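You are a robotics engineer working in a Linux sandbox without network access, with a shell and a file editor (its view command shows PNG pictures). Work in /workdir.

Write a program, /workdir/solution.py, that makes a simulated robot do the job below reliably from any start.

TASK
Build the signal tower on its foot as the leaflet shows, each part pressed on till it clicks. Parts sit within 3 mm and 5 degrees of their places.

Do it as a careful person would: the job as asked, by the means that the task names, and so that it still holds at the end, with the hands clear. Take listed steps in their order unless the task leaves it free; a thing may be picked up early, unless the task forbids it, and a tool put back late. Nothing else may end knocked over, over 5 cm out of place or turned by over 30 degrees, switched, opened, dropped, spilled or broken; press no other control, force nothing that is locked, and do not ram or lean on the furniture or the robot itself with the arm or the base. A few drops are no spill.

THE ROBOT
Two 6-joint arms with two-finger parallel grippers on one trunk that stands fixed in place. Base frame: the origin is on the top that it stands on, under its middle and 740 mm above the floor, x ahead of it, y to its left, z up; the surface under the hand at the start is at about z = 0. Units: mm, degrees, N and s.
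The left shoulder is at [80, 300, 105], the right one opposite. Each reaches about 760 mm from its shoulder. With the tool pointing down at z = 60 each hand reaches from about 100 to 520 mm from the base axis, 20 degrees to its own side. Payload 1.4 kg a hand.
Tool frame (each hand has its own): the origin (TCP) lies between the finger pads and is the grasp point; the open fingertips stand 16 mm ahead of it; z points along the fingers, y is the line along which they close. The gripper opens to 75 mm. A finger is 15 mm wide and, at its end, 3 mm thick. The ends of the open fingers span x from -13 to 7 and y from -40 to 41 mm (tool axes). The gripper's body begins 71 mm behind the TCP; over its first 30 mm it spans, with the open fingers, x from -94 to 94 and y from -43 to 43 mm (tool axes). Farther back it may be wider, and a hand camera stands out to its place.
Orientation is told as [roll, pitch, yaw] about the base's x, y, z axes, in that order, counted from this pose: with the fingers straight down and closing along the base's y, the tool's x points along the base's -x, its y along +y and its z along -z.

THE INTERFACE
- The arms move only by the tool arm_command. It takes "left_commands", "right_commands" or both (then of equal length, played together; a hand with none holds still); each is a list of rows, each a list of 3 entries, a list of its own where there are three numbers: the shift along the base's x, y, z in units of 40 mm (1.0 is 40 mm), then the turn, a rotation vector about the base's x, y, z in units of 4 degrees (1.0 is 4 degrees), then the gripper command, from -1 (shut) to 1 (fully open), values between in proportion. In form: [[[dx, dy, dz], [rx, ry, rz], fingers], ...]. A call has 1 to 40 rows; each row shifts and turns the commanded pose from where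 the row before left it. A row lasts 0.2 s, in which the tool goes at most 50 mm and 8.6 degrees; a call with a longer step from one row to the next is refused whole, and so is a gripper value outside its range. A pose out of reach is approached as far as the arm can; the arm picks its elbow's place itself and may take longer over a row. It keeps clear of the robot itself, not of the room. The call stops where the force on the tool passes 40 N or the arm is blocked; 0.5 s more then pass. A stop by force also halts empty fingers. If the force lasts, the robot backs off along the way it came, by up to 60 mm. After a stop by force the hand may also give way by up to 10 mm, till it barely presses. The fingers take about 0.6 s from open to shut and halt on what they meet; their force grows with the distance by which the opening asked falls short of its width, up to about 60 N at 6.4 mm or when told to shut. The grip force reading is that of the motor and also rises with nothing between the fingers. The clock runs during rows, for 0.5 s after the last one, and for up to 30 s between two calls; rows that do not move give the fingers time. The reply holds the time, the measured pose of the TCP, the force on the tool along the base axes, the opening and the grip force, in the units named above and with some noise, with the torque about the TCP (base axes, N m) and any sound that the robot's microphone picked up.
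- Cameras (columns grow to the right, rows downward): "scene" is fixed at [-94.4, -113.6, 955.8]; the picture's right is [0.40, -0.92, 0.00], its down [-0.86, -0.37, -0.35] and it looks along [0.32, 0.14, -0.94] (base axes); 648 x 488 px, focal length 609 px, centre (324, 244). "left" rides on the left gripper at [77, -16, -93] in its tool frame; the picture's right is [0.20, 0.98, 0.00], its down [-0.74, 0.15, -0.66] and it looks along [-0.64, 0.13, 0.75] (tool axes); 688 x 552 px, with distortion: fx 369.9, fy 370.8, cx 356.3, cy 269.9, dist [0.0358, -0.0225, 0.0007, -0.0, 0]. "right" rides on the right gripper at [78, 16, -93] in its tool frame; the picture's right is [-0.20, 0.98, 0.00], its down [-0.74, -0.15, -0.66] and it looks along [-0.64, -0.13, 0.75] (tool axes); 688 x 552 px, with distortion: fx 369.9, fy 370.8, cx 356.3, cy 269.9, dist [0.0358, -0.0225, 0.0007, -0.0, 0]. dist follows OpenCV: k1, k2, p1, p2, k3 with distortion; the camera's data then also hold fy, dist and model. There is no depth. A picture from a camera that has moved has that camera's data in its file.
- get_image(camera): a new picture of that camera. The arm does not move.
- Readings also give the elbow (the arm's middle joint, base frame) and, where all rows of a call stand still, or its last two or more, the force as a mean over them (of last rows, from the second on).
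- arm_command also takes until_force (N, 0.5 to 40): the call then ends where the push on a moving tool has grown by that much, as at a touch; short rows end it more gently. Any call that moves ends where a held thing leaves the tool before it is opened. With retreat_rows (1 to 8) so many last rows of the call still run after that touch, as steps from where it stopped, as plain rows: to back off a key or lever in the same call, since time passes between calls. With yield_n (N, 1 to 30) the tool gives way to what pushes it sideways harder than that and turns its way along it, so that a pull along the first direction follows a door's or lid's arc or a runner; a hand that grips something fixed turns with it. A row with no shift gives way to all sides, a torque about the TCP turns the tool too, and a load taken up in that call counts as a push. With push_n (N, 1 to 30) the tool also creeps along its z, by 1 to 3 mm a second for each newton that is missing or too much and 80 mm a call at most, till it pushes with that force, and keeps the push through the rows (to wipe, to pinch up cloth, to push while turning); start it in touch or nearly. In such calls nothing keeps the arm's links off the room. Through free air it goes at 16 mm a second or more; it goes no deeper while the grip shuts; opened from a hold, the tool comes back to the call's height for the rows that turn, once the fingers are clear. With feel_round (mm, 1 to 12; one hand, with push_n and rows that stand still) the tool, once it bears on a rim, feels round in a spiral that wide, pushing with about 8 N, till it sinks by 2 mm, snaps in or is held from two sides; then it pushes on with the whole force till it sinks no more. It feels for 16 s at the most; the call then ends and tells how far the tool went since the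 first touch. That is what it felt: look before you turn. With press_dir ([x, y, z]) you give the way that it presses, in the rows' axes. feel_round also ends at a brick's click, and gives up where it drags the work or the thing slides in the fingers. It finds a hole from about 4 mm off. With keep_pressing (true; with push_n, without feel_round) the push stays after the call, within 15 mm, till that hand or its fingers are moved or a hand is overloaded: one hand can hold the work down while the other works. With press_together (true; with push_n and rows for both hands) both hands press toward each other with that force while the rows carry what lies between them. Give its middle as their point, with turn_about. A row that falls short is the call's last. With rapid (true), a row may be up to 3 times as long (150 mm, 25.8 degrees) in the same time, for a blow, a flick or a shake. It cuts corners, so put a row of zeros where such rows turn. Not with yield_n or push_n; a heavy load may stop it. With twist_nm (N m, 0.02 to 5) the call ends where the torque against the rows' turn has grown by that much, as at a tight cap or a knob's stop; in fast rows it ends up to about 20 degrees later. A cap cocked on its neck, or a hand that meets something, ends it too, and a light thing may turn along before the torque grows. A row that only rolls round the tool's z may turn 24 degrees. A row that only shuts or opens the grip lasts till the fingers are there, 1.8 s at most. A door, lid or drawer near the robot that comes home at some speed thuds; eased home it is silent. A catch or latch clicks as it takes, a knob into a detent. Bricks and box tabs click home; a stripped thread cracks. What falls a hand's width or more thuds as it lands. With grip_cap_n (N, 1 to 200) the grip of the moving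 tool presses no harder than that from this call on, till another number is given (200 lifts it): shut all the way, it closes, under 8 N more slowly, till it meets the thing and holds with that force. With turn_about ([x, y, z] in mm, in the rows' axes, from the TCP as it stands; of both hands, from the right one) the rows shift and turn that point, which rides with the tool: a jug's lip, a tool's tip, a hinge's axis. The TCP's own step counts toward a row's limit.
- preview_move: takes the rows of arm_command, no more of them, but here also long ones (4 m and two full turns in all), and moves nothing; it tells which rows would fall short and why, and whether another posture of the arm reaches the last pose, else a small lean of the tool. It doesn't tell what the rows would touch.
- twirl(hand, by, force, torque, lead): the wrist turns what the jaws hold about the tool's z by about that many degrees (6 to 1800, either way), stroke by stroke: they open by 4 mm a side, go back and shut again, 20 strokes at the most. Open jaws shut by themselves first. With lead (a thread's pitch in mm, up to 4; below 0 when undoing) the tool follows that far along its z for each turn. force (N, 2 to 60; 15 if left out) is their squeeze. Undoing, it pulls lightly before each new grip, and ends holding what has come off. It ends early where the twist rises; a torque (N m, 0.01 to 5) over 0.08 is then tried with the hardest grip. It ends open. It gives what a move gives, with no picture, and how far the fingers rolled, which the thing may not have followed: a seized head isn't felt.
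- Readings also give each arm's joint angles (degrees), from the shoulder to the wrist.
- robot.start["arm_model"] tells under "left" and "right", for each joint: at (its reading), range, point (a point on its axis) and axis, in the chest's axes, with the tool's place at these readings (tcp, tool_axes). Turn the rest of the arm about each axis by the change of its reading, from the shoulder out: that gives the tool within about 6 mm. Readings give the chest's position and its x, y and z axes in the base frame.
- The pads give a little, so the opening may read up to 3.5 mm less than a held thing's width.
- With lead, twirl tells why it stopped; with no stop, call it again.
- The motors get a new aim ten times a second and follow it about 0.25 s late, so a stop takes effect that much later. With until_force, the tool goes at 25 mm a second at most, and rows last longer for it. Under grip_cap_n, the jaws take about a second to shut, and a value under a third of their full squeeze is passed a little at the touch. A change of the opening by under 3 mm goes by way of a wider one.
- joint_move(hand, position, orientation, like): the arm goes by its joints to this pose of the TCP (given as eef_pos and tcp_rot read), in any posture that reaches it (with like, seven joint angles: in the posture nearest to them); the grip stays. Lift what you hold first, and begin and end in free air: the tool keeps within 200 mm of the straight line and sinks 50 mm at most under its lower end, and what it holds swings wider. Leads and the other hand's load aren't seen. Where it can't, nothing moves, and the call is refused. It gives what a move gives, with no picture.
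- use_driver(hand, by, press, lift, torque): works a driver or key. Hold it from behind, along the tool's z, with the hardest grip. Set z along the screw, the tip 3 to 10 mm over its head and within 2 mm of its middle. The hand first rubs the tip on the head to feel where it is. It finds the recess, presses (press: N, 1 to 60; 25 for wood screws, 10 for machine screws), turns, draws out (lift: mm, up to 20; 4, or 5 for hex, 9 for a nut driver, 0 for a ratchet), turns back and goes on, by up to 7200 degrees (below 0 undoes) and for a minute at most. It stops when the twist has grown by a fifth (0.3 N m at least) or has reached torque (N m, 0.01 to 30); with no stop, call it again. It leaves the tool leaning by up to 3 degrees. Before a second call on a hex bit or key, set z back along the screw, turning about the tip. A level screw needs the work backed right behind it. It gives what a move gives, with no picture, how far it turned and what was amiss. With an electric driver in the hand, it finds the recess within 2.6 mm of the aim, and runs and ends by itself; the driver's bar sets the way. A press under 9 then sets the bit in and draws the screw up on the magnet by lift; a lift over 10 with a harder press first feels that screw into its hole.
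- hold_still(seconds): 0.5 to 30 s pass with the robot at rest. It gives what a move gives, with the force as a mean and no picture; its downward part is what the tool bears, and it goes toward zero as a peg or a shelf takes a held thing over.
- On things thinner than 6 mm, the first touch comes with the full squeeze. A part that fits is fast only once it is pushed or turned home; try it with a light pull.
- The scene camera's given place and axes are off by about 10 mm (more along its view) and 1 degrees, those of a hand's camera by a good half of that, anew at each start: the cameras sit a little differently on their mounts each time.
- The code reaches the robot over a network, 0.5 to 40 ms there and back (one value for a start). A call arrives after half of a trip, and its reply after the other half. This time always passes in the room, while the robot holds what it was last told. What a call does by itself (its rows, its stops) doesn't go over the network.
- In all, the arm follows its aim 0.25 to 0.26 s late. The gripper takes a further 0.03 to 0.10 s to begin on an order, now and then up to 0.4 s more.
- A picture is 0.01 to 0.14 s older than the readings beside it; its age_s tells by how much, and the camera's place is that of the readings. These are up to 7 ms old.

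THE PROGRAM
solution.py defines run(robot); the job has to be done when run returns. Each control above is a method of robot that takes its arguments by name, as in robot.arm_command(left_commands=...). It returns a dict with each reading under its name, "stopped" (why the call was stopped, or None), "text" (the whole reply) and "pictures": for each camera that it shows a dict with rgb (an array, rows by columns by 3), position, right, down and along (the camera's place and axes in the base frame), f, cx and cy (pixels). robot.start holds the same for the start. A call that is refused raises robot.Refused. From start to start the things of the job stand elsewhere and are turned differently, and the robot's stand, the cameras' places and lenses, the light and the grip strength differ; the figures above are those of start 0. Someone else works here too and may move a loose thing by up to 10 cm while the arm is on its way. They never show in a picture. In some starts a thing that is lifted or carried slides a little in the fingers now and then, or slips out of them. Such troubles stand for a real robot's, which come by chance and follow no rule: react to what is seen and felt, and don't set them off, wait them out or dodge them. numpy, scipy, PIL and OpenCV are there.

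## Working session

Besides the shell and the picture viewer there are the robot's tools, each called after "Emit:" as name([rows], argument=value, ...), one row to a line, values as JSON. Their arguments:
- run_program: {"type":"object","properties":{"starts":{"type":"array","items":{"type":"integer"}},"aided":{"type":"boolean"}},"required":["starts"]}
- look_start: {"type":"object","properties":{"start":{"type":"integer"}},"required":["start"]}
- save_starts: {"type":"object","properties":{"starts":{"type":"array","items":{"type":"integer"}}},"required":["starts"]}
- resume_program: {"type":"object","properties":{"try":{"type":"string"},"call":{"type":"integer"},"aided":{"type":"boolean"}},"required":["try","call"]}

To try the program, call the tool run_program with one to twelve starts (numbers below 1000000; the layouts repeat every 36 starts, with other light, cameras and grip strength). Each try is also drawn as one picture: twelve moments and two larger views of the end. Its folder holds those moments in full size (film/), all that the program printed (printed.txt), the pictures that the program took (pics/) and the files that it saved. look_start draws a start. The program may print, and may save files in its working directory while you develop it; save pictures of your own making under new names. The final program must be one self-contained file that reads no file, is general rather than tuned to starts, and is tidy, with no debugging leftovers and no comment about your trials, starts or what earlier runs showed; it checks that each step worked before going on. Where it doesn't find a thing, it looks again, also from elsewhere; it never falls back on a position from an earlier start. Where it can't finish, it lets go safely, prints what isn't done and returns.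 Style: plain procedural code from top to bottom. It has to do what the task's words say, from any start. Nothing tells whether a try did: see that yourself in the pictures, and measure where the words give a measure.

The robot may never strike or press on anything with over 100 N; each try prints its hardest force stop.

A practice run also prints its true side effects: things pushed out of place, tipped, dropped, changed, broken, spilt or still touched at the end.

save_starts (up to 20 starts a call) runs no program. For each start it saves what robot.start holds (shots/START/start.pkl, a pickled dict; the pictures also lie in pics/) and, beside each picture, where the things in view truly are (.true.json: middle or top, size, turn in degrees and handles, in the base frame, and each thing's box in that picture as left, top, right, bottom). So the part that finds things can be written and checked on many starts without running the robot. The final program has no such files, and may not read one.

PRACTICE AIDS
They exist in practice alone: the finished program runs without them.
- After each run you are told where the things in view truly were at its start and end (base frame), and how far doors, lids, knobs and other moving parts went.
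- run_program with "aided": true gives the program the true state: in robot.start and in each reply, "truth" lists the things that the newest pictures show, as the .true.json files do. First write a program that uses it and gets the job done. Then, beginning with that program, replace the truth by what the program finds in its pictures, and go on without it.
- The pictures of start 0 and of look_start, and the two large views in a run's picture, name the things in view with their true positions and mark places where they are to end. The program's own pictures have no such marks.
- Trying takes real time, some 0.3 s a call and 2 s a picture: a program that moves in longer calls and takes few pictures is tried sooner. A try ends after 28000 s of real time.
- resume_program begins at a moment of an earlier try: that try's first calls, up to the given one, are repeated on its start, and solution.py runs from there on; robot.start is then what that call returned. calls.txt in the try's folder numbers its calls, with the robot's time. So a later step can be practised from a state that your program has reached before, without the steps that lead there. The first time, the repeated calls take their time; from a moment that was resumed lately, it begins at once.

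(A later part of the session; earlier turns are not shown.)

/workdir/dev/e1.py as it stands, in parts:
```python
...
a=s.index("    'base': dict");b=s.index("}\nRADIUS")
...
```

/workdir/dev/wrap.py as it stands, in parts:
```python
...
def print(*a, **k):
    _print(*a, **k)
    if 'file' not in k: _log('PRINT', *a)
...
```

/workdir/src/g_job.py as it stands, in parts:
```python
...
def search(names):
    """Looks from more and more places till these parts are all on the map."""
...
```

```bash
cd /workdir && cat > dev/t81.py <<'EOF'
import sys,re,json,glob,numpy as np
# per press on parts 5-8: motion of the reading (forward, side, up) in the touch and in each step up to the click
for pre in sys.argv[1:]:
  rows=[]
  for r in sorted(glob.glob(f'runs/{pre}_*')):
    on=False;seq=[]
    for l in open(r+'/log.txt'):
        if 'STEP built' in l:
            if on and 6<=b<=8: rows.append((r[-3:],b,hand,pitch,seq,pop))
            on=False;b=int(l.split()[3])
        m=re.match(r'\[\d+\] PRESS (\w)',l)
        if m: on=True;hand=m[1];seq=[];pop=False;k=None;done=False
        if on and 'PUSH' in l: seq=seq[-2:]
        if on and ' mv ' in l:
            m=re.search(r'> (\S+) (\S+) F (\S+) g \S+(.*)',l);p,a,f=(np.array(json.loads(m[i])) for i in (1,2,3))
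            pop|='pop' in m[4]
            if not done: seq.append((p,a,f));pitch=-a[1]
            if 'snap' in m[4]: done=True
  T=[]
  for s,b,h,pitch,seq,pop in rows:
    y=np.radians(seq[-1][1][2]);M=np.array([[np.cos(y),np.sin(y),0],[-np.sin(y),np.cos(y),0],[0,0,1]])
    P=np.array([M@q[0] for q in seq]);d=np.diff(P,axis=0)
    T.append((pop,pitch,len(d),*d[-1],*(P[-1]-P[min(1,len(P)-1)])))
    if pop: print(pre,s,b,h,round(pitch),' '.join(str(np.round(x,1).tolist()).replace(' ','') for x in d))
  T=np.array(T)
  for k in (0,1):
    q=T[T[:,0]==k]
    if len(q): print(pre,'pop' if k else 'ok ',len(q),'mean',q[:,1:].mean(0).round(1),'sd',q[:,1:].std(0).round(1))
EOF
python3 dev/t81.py 047 053 061 062
```

```text
047 247 8 r 20 [0.8,-0.5,-2.4] [-1.7,-0.2,-1.4] [-1.5,-0.4,-0.3] [-3.5,0.2,-1.0]
047 ok  35 mean [28.3  3.  -1.2 -0.2 -1.2 -1.7 -0.1 -1.6] sd [6.1 0.7 0.8 0.6 0.7 1.1 0.7 0.6]
047 pop 1 mean [20.4  4.  -3.5  0.2 -1.  -6.7 -0.4 -2.7] sd [0. 0. 0. 0. 0. 0. 0. 0.]
053 253 6 r 29 [1.7,0.6,-5.5]
053 254 7 r 24 [1.5,0.6,-3.4] [-0.3,-0.2,0.1] [0.4,-0.1,-0.4] [-0.1,-0.4,-0.1] [0.3,0.3,-0.7]
053 259 6 l 28 [1.3,0.5,-4.9] [-0.1,0.3,-0.1] [-0.6,-0.2,-0.8]
053 ok  30 mean [28.4  4.7 -0.5  0.  -1.  -1.  -0.1 -1.5] sd [5.  1.8 0.7 0.5 0.6 0.9 0.7 0.6]
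053 pop 3 mean [27.2  3.   0.5  0.2 -2.3 -0.1 -0.1 -0.7] sd [2.2 1.6 1.  0.3 2.2 0.5 0.2 0.5]
061 264 7 r 31 [2.4,-0.4,-4.1] [-1.3,0.3,-1.5]
061 266 7 r 34 [-0.4,0.0,-2.3] [-2.3,0.0,-1.0] [-0.5,-0.7,-1.5]
061 272 8 l 31 [0.4,-0.4,-2.5] [-2.2,-0.7,-0.8] [-3.1,0.4,-2.0]
061 274 7 r 20 [-0.0,0.9,-4.8] [-0.2,0.1,-0.4] [-1.8,-0.4,-1.4]
061 284 8 l 36 [0.9,-0.8,-2.6] [-3.9,0.9,-1.7]
061 286 7 l 34 [0.1,0.0,-2.4] [-1.7,-0.4,-1.5] [-1.8,0.8,-1.6]
061 287 6 l 26 [1.8,-0.0,-4.5] [-0.7,-0.3,-1.4]
061 316 6 r 35 [0.8,-0.2,-1.3] [-1.7,-0.4,-1.3] [-0.7,0.5,-1.7]
061 ok  28 mean [25.7  2.4 -1.6 -0.1 -1.5 -2.2  0.  -1.6] sd [6.1 0.6 1.  0.6 0.7 1.2 0.7 0.6]
061 pop 8 mean [31.   2.6 -1.7  0.2 -1.6 -2.7  0.  -2.2] sd [5.2 0.5 1.1 0.5 0.2 1.4 0.5 0.7]
062 292 8 r 31 [-0.4,-0.8,-2.9] [-1.6,0.5,-0.9] [-0.5,-0.3,-0.4] [-0.6,-0.0,-1.2]
062 302 6 r 20 [0.3,-0.1,-0.2] [-1.6,-0.1,-2.8] [-2.1,0.9,-0.8] [-0.6,-0.4,-1.4]
062 308 7 r 19 [0.1,0.7,-2.3] [-1.1,-0.1,-0.9] [-1.5,0.1,-0.7] [-1.6,-0.9,-1.4]
062 310 6 r 30 [0.4,0.9,-4.1] [-0.4,-0.8,0.0] [-0.9,-0.1,-0.7] [-1.3,-0.2,-0.7]
062 311 6 r 20 [0.4,0.6,-2.1] [-1.3,-0.8,-1.3] [-1.7,-0.0,-1.0] [-3.3,-0.9,-1.2]
062 312 7 r 34 [0.3,0.1,-4.1] [-0.2,0.1,-0.6] [-0.9,-0.0,0.0] [-0.5,-0.1,-0.7] [-2.9,-0.2,-1.1]
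062 314 8 r 18 [-0.7,0.1,-3.8] [-0.9,-0.3,-0.8] [-1.9,-0.1,-1.2]
062 ok  26 mean [25.   3.3 -1.4 -0.  -1.1 -2.5 -0.1 -1.9] sd [6.3 0.9 0.8 0.5 0.2 1.5 0.7 0.7]
062 pop 7 mean [24.7  4.  -1.8 -0.4 -1.2 -3.9 -0.5 -2.8] sd [6.2 0.5 1.  0.3 0.2 1.2 0.7 1.1]
```

```bash
cd /workdir; wc -l src/*.py; cat src/a_head.py; cat src/g_job.py
```

```text
  120 src/a_head.py
  199 src/b_arm.py
  236 src/c_fit.py
  134 src/d_find.py
  105 src/e_move.py
  185 src/f_look.py
  449 src/g_job.py
 1428 total
"""Builds the signal tower on its foot, part by part, and presses each part on till it clicks.

Lengths are in mm and angles in degrees, in the robot's base frame. The scene camera finds
the things roughly; each grasp and each joint is then lined up with the hand's own camera.
"""
import re
from contextlib import suppress

import cv2
import numpy as np
from scipy.sparse.csgraph import dijkstra
from scipy.spatial.distance import cdist
from scipy.spatial.transform import Rotation

# The parts in the leaflet's order.
ORDER = ['black base', 'green lamp', 'green lens', 'yellow lamp', 'yellow lens',
         'red lamp', 'red lens', 'grey buzzer', 'white cap']

# For each kind, about its own axis: how much it adds to the tower, its full height, the height
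# at which the fingertips grasp it, its solids (radius, bottom, top) and its edges (radius, height).
KINDS = {
    'foot': dict(rise=26, height=36, solids=[(12.4, 6, 26), (9, 26, 35.2)],
                 rings=[(12.5, 6), (12.3, 25.8), (9, 26), (8.7, 35.2)]),
    'base': dict(rise=24, height=29, grasp=5, solids=[(24.9, 0, 23.6), (20, 24, 27.8), (18.8, 28, 29)],
                 rings=[(24.9, 0), (24.75, 24), (20, 24), (20.1, 27.8), (18.8, 29), (13.2, 29), (6.6, 29)]),
    'lamp': dict(rise=12, height=38, grasp=2, solids=[(24.9, 0, 11.6), (20.1, 12, 15.8), (18.8, 16, 17), (7.9, 17, 37)],
                 rings=[(25, 0), (24.65, 12), (20.1, 12), (20.2, 15.8), (18.8, 17), (8, 17), (7.9, 37), (6.9, 38)]),
    'lens': dict(rise=32, height=37, grasp=8, solids=[(24.8, 0, 31.8), (20, 32, 35.8), (18.8, 36, 37)],
                 rings=[(25.05, -0.2), (25, 32), (20.1, 32), (20.1, 35.9), (18.8, 37), (15.85, 37)]),
    'buzzer': dict(rise=22, height=27, grasp=4, solids=[(25.1, 0, 21.6), (20, 22, 25.8), (18.8, 26, 27)],
                   rings=[(25, 0), (24.7, 22), (20.1, 22), (20.1, 25.8), (18.8, 27)]),
    'cap': dict(rise=17, height=17, grasp=1.5, solids=[(25.1, 0, 11)], rings=[(25.15, -0.2), (24.95, 11.1)],
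                dome=(25, 6.5, 10.5)),
}
RADIUS = 25                                     # of every part
BOARD = (155, 210, 265)                         # a leaflet's slanted face: depth, half width, height
TABLE = ((-110, -560), (540, 560))              # the corners of where things are looked for
SIDE_WALL = 515                                 # the room between the foot and the bench's right wall
LOW_THINGS = 42                                 # nothing that lies on the table is higher

# The robot: its mast as cylinders (x, y, radius, top), an arm's base as a box (half depth, half width, top),
# an arm as balls (joint, share of the way to the next joint, radius), and about how far a degree
# of each joint moves the hand.
MAST = [(0, 0, 48, 95), (-15, 0, 38, 170), (-70, 0, 50, 330)]
ARM_BASE = (38, 107, 55)
ARM_BALLS = [(1, 0, 40), (1, 0.15, 36), (1, 0.3, 36), (1, 0.45, 36), (1, 0.6, 36), (1, 0.75, 36), (1, 0.9, 52),
             (1, 1, 52), (2, 0.15, 52), (2, 0.35, 36), (2, 0.5, 36), (2, 0.65, 36), (2, 0.8, 36), (2, 1, 46),
             (3, 0.6, 42), (3, 1.2, 42)]
REACH_OF_JOINTS = np.array([6, 6, 5, 4, 3, 1.5])
STIFFNESS_OF_JOINTS = 9000 * np.array([40, 40, 40, 1, 1, 1])        # N mm / rad
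HANDS = {'left': -1, 'right': 1}                # the side of the tool's y that its camera is on
JOINTS = [0, 1, 3, 4, 5, 6]                     # the readings that belong to moving joints
OPEN = 75                                       # the full opening of the fingers
PAD = np.array([-1, 0, 17.0])                   # the middle of the fingertips, in the tool frame
TIP = np.array([3, 0, 17.0])                    # their edge that is lowest when they lean
UP = np.array([0, 0, 1.0])
DOWN = np.diag([-1.0, 1, -1])                   # the tool's axes with the fingers straight down

WINDOW = 14                                     # pixels that a shape is shifted each way in a close search
HOVER = 68                                      # the fingertips' height before and after a grasp
TOWER_LEANS = (10, 20, 25, 30, 35)              # how the fingers may lean at the tower
TABLE_LEANS = (-20, -10, 0) + TOWER_LEANS + (40,)
SIDE_LEAN = -53                                 # for a grip round the standing tower
ROOMY, TIGHT = (3, 7, 15), (-3, 3, 7.5)         # least room (mm), least slack of the joints, step of the heading

S = {}                                          # the robot, its last reply and what is known


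# ---------------------------------------------------------------- geometry

def unit(v):
    return v / np.maximum(np.linalg.norm(v, axis=-1, keepdims=True), 1e-9)


def norm(v):
    return np.linalg.norm(v, axis=-1)


def turn(vector):
    return Rotation.from_rotvec(np.asarray(vector, float), degrees=True).as_matrix()


def turn_of(matrix):
    return Rotation.from_matrix(matrix).as_rotvec(degrees=True)


def between(a, b):
    """The shortest turn from direction a to direction b."""
    axis = np.cross(a, b)
    return turn(unit(axis) * np.degrees(np.arctan2(norm(axis), a @ b)))


def attitude(yaw, lean):
    """The tool's axes with the fingers leaning forward from straight down, heading along yaw."""
    return turn(np.multiply.outer(yaw, UP)) @ turn(np.multiply.outer(lean, [0, -1, 0])) @ DOWN


def tilt_of(R):
    return norm(turn_of(between(R[:, 2], UP)))


def kind_of(name):
    return KINDS[name.split()[-1]]


def grasp_height(name, lean):
    """How far above a part's bottom the middle of the leaning fingertips takes it."""
    return kind_of(name)['grasp'] + 5.5 * np.abs(np.sin(np.radians(lean)))


def seat_height(count):
    """Where the next part sits on a tower of so many parts."""
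    return sum(kind_of(name)['rise'] for name in ['foot'] + ORDER[:count])


def tower_height(count):
    last = kind_of((['foot'] + ORDER)[count])
    return seat_height(count) - last['rise'] + last['height']


# ---------------------------------------------------------------- planning

def others(*names):
    return [p for name, p in S['parts'].items() if name not in names]


def table_stances(hand, name, place, leans, count, parts, limits=ROOMY):
    return stances(hand, place, (kind_of(name)['grasp'] + 2, HOVER), leans, count, parts, limits)


def tower_stances(hand, count, leans=TOWER_LEANS, limits=ROOMY):
    kind = kind_of(ORDER[count])
    heights = (seat_height(count) + kind['grasp'], tower_height(count) + kind['grasp'] + 25)
    return stances(hand, S['foot'], heights, leans, max(count - 1, 0), others(*ORDER[:count + 1]), limits)


def direct_plan(name, place):
    """The best (comfort, hand, heading, lean) to take a part from a place onto the tower in its turn."""
    count, plans = ORDER.index(name), []
    for hand in HANDS:
        drops = tower_stances(hand, count)
        if drops:
            grasps = table_stances(hand, name, place, list(drops), count, others(*ORDER[:count + 1]))
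            plans += [(comfort + drops[lean][0], hand, yaw, lean) for lean, (comfort, yaw) in grasps.items()]
    return max(plans, default=None)


def free_spots(name):
    """Free places on the table in front of the robot, the roomiest and handiest first."""
    foot, spots = S['foot'], []
    for p in (np.array([x, y, 0.0]) for x in range(100, 421, 20) for y in range(-300, 241, 20)):
        room = min([norm(p - q) for q in others(name)] + [norm(p - foot) - 45]
                   + [norm(p[:2] - q) - 70 for q in [(0, 0)] + [arm_base(hand) for hand in HANDS]]
                   + [to_board(p, board) + 20 for board in S['boards']]
                   + [norm((p - spot)[:2]) + 50 for _, spot, _, _ in S['failed']])
        if room > 80:
            spots.append((min(room, 110) - norm(p - foot) / 10, p))
    return [p for _, p in sorted(spots, key=lambda spot: -spot[0])]


def drop_spots(hand, name, lean, limits):
    """Places and headings for this hand to put a part down at."""
    for p in free_spots(name)[:120]:
        for _, yaw in table_stances(hand, name, p, [lean], S['built'], others(name), limits).values():
            yield p, yaw


def interim_spot(hand, name, lean):
    """A place and a heading to put a part down at, so that it can go onto the tower from there."""
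    return next((spot for spot in drop_spots(hand, name, lean, ROOMY) if direct_plan(name, spot[0])), None)


def relay_plan(name, limits):
    """The best (comfort, hand, heading, lean) to move a part to a handier place."""
    grasps = [(comfort, hand, yaw, lean) for hand in HANDS for lean, (comfort, yaw)
              in table_stances(hand, name, S['parts'][name], TABLE_LEANS, S['built'], others(name), limits).items()]
    return next((plan for plan in sorted(grasps, reverse=True) if interim_spot(plan[1], name, plan[3])), None)


def next_pick():
    """The part to take next, and how. Parts that are hard to get at are moved while the tower is low."""
    left = ORDER[S['built']:]
    for name in left:
        if name in S['parts'] and not direct_plan(name, S['parts'][name]):
            plan = relay_plan(name, ROOMY) or name == left[0] and relay_plan(name, TIGHT)
            if plan:
                return name, plan
    plan = direct_plan(left[0], S['parts'][left[0]])
    if not plan:
        S['failed'] = []
        raise RuntimeError(f'no hand can get at the {left[0]}')
    return left[0], plan


# ---------------------------------------------------------------- the steps of the job

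def visit(hand, spot, height, leans):
    """Takes an open hand to a height over a spot of the table, if it can get there."""
    views = [(*view, lean) for lean, view in stances(hand, spot, (height,), leans, S['built'], None, ROOMY).items()]
    if views:
        S['grip'][hand] = OPEN
        travel(hand, spot + height * UP, *max(views)[1:])
    return bool(views)


def search(names):
    """Looks from more and more places till these parts are all on the map."""
    scan_scene()
    for x, y in [(x, y) for x in (200, 340, 40) for y in (-160, 160, -330, 330, 0, -460, 460)]:
        hand = 'left' if y > 0 else 'right'
        if not all(name in S['parts'] for name in names) and visit(hand, np.array([x, y, 0.0]), 125, (0, 10)):
            scan_scene()
            scan_below(hand, look(hand))


def find_boards(view):
    """Finds the leaflets in the scene camera's picture; tells whether the tower's one shows."""
    score, board = find_board(view, -320, 240)
    if score > 0.3:
        next_score, next_board = find_board(view, 520, 900)
        S['boards'] = [np.array(board), np.array(next_board if next_score > 0.4 else (board[0] - 50, 580, 0))]
    return score > 0.3


def find_foot(view, tilt):
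    """Finds the foot in a picture that may be askew by tilt; tells whether it shows."""
    view, shape = masked(view, board_corners(S['boards'][0])), tower_shape(0)
    fits = [refine(view, shape, p, np.eye(3), (p, np.eye(3)), (10, 10, 1, 0.3, 0.3, 3)) if tilt == 0
            else locate(view, shape, p, np.eye(3), 16, tilt)
            for p in rough_places(view, shape, np.array([250, 0, seat_height(0)]), np.eye(3), 220, 0)]
    foot = max(fits, key=lambda fit: fit['score'], default=dict(share=0))
    if foot['share'] > 0.55:
        S['foot'] = foot['p'] * [1, 1, 0]
    return foot['share'] > 0.55


def find_fixtures():
    """Finds the leaflets and the foot; where they do not show, the hands draw back and look too."""
    for attempt in range(3):
        for hand, side in HANDS.items():
            if attempt and pose(hand)[0][2] < 180:
                nudge(hand, (-50, 0, 30), turn_of(attitude(25 * side * attempt, 10 * attempt) @ pose(hand)[1].T))
        view = without_robot(scene_view(), HANDS)
        if find_boards(view) and (find_foot(view, 0) or attempt and any(find_foot(look(hand), 6) for hand in HANDS)):
            return
    raise RuntimeError('the leaflet or the foot does not show')


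def survey():
    """Finds the fixtures and the parts, and ties the scene camera and the hands to the foot."""
    for hand in HANDS:
        if hand not in S['mount']:
            calibrate(hand)
    find_fixtures()
    scan_scene()
    for hand in HANDS:
        park(hand)
    scan_scene()
    for share, hand in zip((1, 0.5), sorted(HANDS, key=lambda hand: norm(S['foot'][:2] - arm_base(hand)))):
        if visit(hand, S['foot'], 90, (15, 25)):
            see_tower(hand, look(hand), 0, 70)
            shift = S['error'][hand][0] * [-share, -share, 0]
            S['error'] = {side: (offset + shift * offset.any(), bend) for side, (offset, bend) in S['error'].items()}
            S['scene shift'], S['foot'] = S['scene shift'] + shift, S['foot'] + shift
            S['boards'] = [board + shift for board in S['boards']]
            S['parts'] = {name: p + shift for name, p in S['parts'].items()}
    S['surveyed'] = True
    search(ORDER)


def lower(hand, goal, R, within):
    """Goes down to a pose at the table, or as near as it gets where it meets the table a little early."""
    try:
        reach(hand, goal, R, within, 8)
    except RuntimeError:
        if norm(pose(hand)[0] - goal) > 9 or S['reply']['stopped']:
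            raise
        nudge(hand, 4 * UP, pace=2)


def grasp(hand, name, place, axes, R, height):
    """Lowers the open fingers round a part that stands at a place, and shuts them on it at a height above that."""
    lower(hand, place + height * axes[:, 2] - R @ PAD, R, 1.2)
    p, R = pose(hand)
    fingers(hand, 0)
    if not 44 < S['reply'][hand + '_finger_gap'] < 53:
        raise RuntimeError(f'the fingers did not close on the {name}')
    S['held'] = dict(hand=hand, name=name, p=(place - p) @ R, R=R.T @ axes)


def held_lean():
    """How the fingers lean when the part that they hold is upright."""
    x, _, z = S['held']['R'][:, 2]
    return np.degrees(np.arctan2(-x, -z))


def pick(hand, name, yaw, lean):
    """Takes a part from the table."""
    R = attitude(yaw, lean)
    S['grip'][hand] = OPEN
    travel(hand, S['parts'][name] + HOVER * UP, yaw, lean)
    expected, place = S['parts'][name], see_part(hand, look(hand), name, 36)
    if norm(place - expected) > 20:
        raise RuntimeError(f'the {name} has been moved')
    for height in (kind_of(name)['height'] + 10, grasp_height(name, lean) + 5):
        p, goal = pose(hand)[0], place + height * UP - R @ PAD
        if norm((goal - p)[:2]) > 5:
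            reach(hand, np.r_[goal[:2], p[2]], R, 4)
        reach(hand, goal, R, 2.5)
        place = see_part(hand, look(hand), name, 6)
    grasp(hand, name, place, np.eye(3), R, grasp_height(name, lean))
    del S['parts'][name]
    nudge(hand, HOVER * UP)
    see_held(hand, look(hand))


def bring_held(hand, target, within):
    """Moves the held part, upright, to stand at target."""
    held, (_, R) = S['held'], pose(hand)
    if tilt_of(R @ held['R']) > 1:
        R = between(R @ held['R'][:, 2], UP) @ R
    reach(hand, target - R @ held['p'], R, within, 8)


def let_go(hand):
    """Opens the fingers by stages, so that the part slides down between them without a kick."""
    S['held'] = None
    for gap in (46, 53, 66):
        fingers(hand, gap)


def put_down(hand, place, yaw):
    """Sets the held part down on a free place of the table."""
    name = S['held']['name']
    travel(hand, place + (HOVER + kind_of(name)['grasp']) * UP, yaw, held_lean())
    see_held(hand, look(hand))
    bring_held(hand, place + 12 * UP, 2)
    R = pose(hand)[1]
    lower(hand, place + UP - R @ S['held']['p'], R, 2)
    let_go(hand)
    S['parts'][name] = place
    nudge(hand, HOVER * UP)
    see_part(hand, look(hand), name, 16)


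def mount(hand, yaw):
    """Lines the held part up with the tower and lets it go onto the spigot.

    The part does not touch the tower while it is gripped, for a push from the side opens the joints below.
    """
    count, name = S['built'], S['held']['name']
    top, last, snaps = tower_height(count) - seat_height(count), 7.5, clicks()
    travel(hand, S['foot'] + (tower_height(count) + kind_of(name)['grasp'] + 28) * UP, yaw, held_lean())
    seat = see_tower(hand, see_held(hand, look(hand)), count, 30)
    for height in [top + 9] + [13] * (top > 5) + [last] * 5:
        bring_held(hand, seat + height * UP, 0.6 if height == last else 2)
        see_tower(hand, see_held(hand, look(hand)), count, 4)
        p, R = pose(hand)
        off = p + R @ S['held']['p'] - seat
        if height == last and norm(off[:2]) < 1 and off[2] < last + 2 and tilt_of(R @ S['held']['R']) < 2:
            break
    S.update(built=count + 1, presses=0, awaited=snaps + 1)
    let_go(hand)


def see_top(hand, gap):
    """Lifts the fingers over the part that was put on last, sets them to a gap, and gives its place and axes."""
    count, R = S['built'] - 1, pose(hand)[1]
    reach(hand, S['foot'] + (tower_height(count + 1) + 10) * UP - R @ TIP, R, 3, 8)
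    fingers(hand, gap)
    view = look(hand)
    fit = near_or_far(view, ORDER[count], S['foot'] + (seat_height(count) + 1) * UP, np.eye(3), 12)
    if fit['share'] < 0.55:
        see_tower(hand, view, count, 12)
        S.update(built=count, awaited=0)
        raise RuntimeError(f'the {ORDER[count]} has not stayed on the tower')
    return fit['p'], fit['R']


def push(hand, snaps, lift, before=None):
    """Pushes down with the fingertips, harder by steps, till more than so many joints have clicked; then eases off.

    A push from the side would open the joints below. So the aim goes just the way that the arm yields,
    and with a picture from before the touch it is steered against the tower's sway.
    """
    (start, R), shift, spin = pose(hand), np.zeros(3), np.zeros(3)
    newtons, steps = (1, 22) if before else (2 / give(hand, UP)[0][2], 13)
    for _ in range(steps):
        if before:                              # a call for a picture tells no sounds, so all must be at rest by then
            S['reply'] = ask('hold_still', seconds=0.5)
        if clicks() > snaps or norm((pose(hand)[0] - start)[:2]) > 8 or S['reply'][hand + '_force'][2] > 17:
            break
        aside = np.clip(R[:, 2] * [0.3, 0.3, 0] - 0.7 * sway(before, scene_view()), -0.6, 0.6) if before else 0
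        step, roll = give(hand, aside - newtons * UP)
        nudge(hand, step, roll, 4)
        shift, spin = shift + step, spin + roll
    nudge(hand, np.r_[(pose(hand)[0] - start)[:2], max(-1.5, lift + shift[2])] - shift, -spin, 2)


def press(hand, name, top):
    """Presses on the tower's top with the fingertips. The cap needs the most force, on the longest lever."""
    R, snaps = pose(hand)[1], clicks()
    touch = top + 2 * UP - R @ TIP - 3 * unit(R[:, 0] * [1, 1, 0])
    reach(hand, touch + 3 * UP, R, 1.2, 4)
    before = without_robot(scene_view(), HANDS, 1.1) if name.endswith('cap') else None
    nudge(hand, (touch - pose(hand)[0]) * UP, pace=2)
    push(hand, snaps, 6, before)
    nudge(hand, 12 * UP, pace=4)


def refasten(count):
    """Grips a low part of the finished tower from the side and pushes it home again.

    A joint that has let go does not click under a push that comes through the parts above it.
    """
    place = S['foot'] + (seat_height(count + 1) - 6) * UP
    plans = [(comfort, hand, yaw) for hand in HANDS
             for comfort, yaw in stances(hand, place, (0, 50), [SIDE_LEAN], count + 1, [], TIGHT, 1.1).values()]
    if not plans:
        S['to repair'].pop(0)
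        raise RuntimeError(f'no hand can get at the {ORDER[count]}')
    _, hand, yaw = max(plans)
    R, away = attitude(yaw, SIDE_LEAN), UP + 1.1 * turn(yaw * UP)[:, 0]
    S['grip'][hand] = OPEN
    travel(hand, place + 50 * away, yaw, SIDE_LEAN)
    for span, goal in ((40, place + 30 * away), (8, place + 5 * away), (4, place)):
        see_tower(hand, look(hand), len(ORDER), span, 10)
        reach(hand, goal - R @ PAD, R, span / 4, 8)
    S['to repair'].pop(0)
    snaps, heard = clicks(), len(S['sounds'])
    fingers(hand, 54)
    fingers(hand, 44)
    push(hand, snaps, 0)
    fingers(hand, OPEN)
    nudge(hand, 50 * away, pace=8)
    if 'pop' in (S['sounds'][heard:] if count else S['sounds'][heard:][-1:]):
        S['to repair'].insert(0, 0)             # the joint on the foot is the first to let go


def retake(hand, name, place, axes):
    """Lifts the part that was put on last off the tower again."""
    count, height = ORDER.index(name), 0.6 * kind_of(name)['rise']
    fingers(hand, OPEN)
    p, R = pose(hand)
    reach(hand, np.r_[(place + height * axes[:, 2] - R @ PAD)[:2], p[2]], R)
    grasp(hand, name, place, axes, R, height)
    S.update(built=count, awaited=0)
    nudge(hand, (tower_height(count) - seat_height(count) + 20) * UP, pace=3)


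def fasten(hand):
    """Presses the part that was put on last till it clicks; takes it up again if it does not sit on its seat."""
    count, name = S['built'] - 1, ORDER[S['built'] - 1]
    place, axes = see_top(hand, 33 if name.endswith('lens') else 0)
    off = place - S['foot'] - seat_height(count) * UP
    if tilt_of(axes) > 5 or norm(off[:2]) > 6 or off[2] > (7 if S['presses'] < 2 else 3.7):
        retake(hand, name, place, axes)
        raise RuntimeError(f'the {name} did not sit right')
    if S['presses'] < 3:
        S['presses'] += 1
        press(hand, name, place + kind_of(name)['height'] * axes[:, 2])
    else:
        print(f'no click was heard from the {name}, but it has been pressed hard and sits on its seat')
        S.update(awaited=0, unheard=S['unheard'] + 1)


def open_joints():
    return S['built'] - clicks() - S['unheard'] + S['sounds'].count('pop')


def set_aside():
    """Puts the held part down, if it can where it will go onto the tower from."""
    hand, name, lean = S['held']['hand'], S['held']['name'], held_lean()
    spot = interim_spot(hand, name, lean) or next(drop_spots(hand, name, lean, TIGHT), None)
    if not spot:
        S['failed'] = []
        raise RuntimeError(f'there is no place for the {name}')
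    put_down(hand, *spot)


def fetch():
    """Picks up the part that is due, or one that has to be moved first."""
    due = ORDER[S['built']]
    search([due])
    if due not in S['parts']:
        S['not there'] = []
        raise RuntimeError(f'the {due} does not show anywhere')
    name, (_, hand, yaw, lean) = next_pick()
    pick(hand, name, yaw, lean)


def next_step():
    """Does the next thing that the job needs."""
    if not S['surveyed']:
        survey()
    elif S['held']:
        hand, lean = S['held']['hand'], held_lean()
        drops = S['held']['name'] == ORDER[S['built']] and tower_stances(hand, S['built'], [lean], (3, 2, 7.5))
        if drops:
            mount(hand, drops[lean][1])
        else:
            set_aside()
    elif clicks() < S['awaited']:
        fasten(S['hand'])
    elif S['built'] < len(ORDER):
        fetch()
    else:
        S['to repair'] = S['to repair'] or list(range(len(ORDER)))
        refasten(S['to repair'][0])


def back_off():
    """After a mishap: marks the stance as a bad one, opens empty fingers and lifts the hand that moved last."""
    hand = S['hand']
    S['failed'] += [S.pop('stance')] if 'stance' in S else []
    with suppress(RuntimeError):
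        if not S['held']:
            fingers(hand, OPEN)
        if pose(hand)[0][2] < max(90, tower_height(S['built']) + 50):
            nudge(hand, 50 * UP, pace=10)


def leave():
    """Puts down what is still held, and takes the hands clear."""
    for _ in range(4):
        try:
            if S['held']:
                set_aside()
            for hand in sorted(HANDS, key=lambda hand: hand != S['hand']):
                park(hand)
            return
        except RuntimeError as trouble:
            print(trouble)
            back_off()


def not_done():
    """What the job still lacks, in words."""
    lacks = [f'the {name} is not on the tower' for name in ORDER[S['built']:]]
    return lacks + [f'{open_joints()} of the joints did not click'] * (open_joints() > 0)


def begin(robot):
    S.update({'robot': robot, 'reply': robot.start, 'model': robot.start['arm_model'], 'mount': {}, 'park': {},
              'error': dict.fromkeys(HANDS, (np.zeros(3), np.eye(3))), 'grip': dict.fromkeys(HANDS, OPEN),
              'parts': {}, 'not there': [], 'failed': [], 'scene shift': np.zeros(3), 'foot yaw': 0,
              'surveyed': False, 'built': 0, 'sounds': [], 'awaited': 0, 'unheard': 0, 'to repair': [],
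              'held': None, 'hand': 'left'})
    for hand, yaw in (('left', 20), ('right', 0)):
        R = attitude(yaw, 20)
        p = np.r_[arm_base(hand), 190] + turn(yaw * UP)[:, 0] * 210
        S['park'][hand] = inverse(hand, p[None], R[None])[0][0]


def run(robot):
    begin(robot)
    mishaps = 0
    for _ in range(100):
        if not not_done() or mishaps > 25:
            break
        try:
            next_step()
        except RuntimeError as trouble:
            print(trouble)
            mishaps += 1
            back_off()
    if 'foot' in S:
        leave()
    print('not done: ' + '; '.join(not_done()) if not_done() else 'the tower is built')
```

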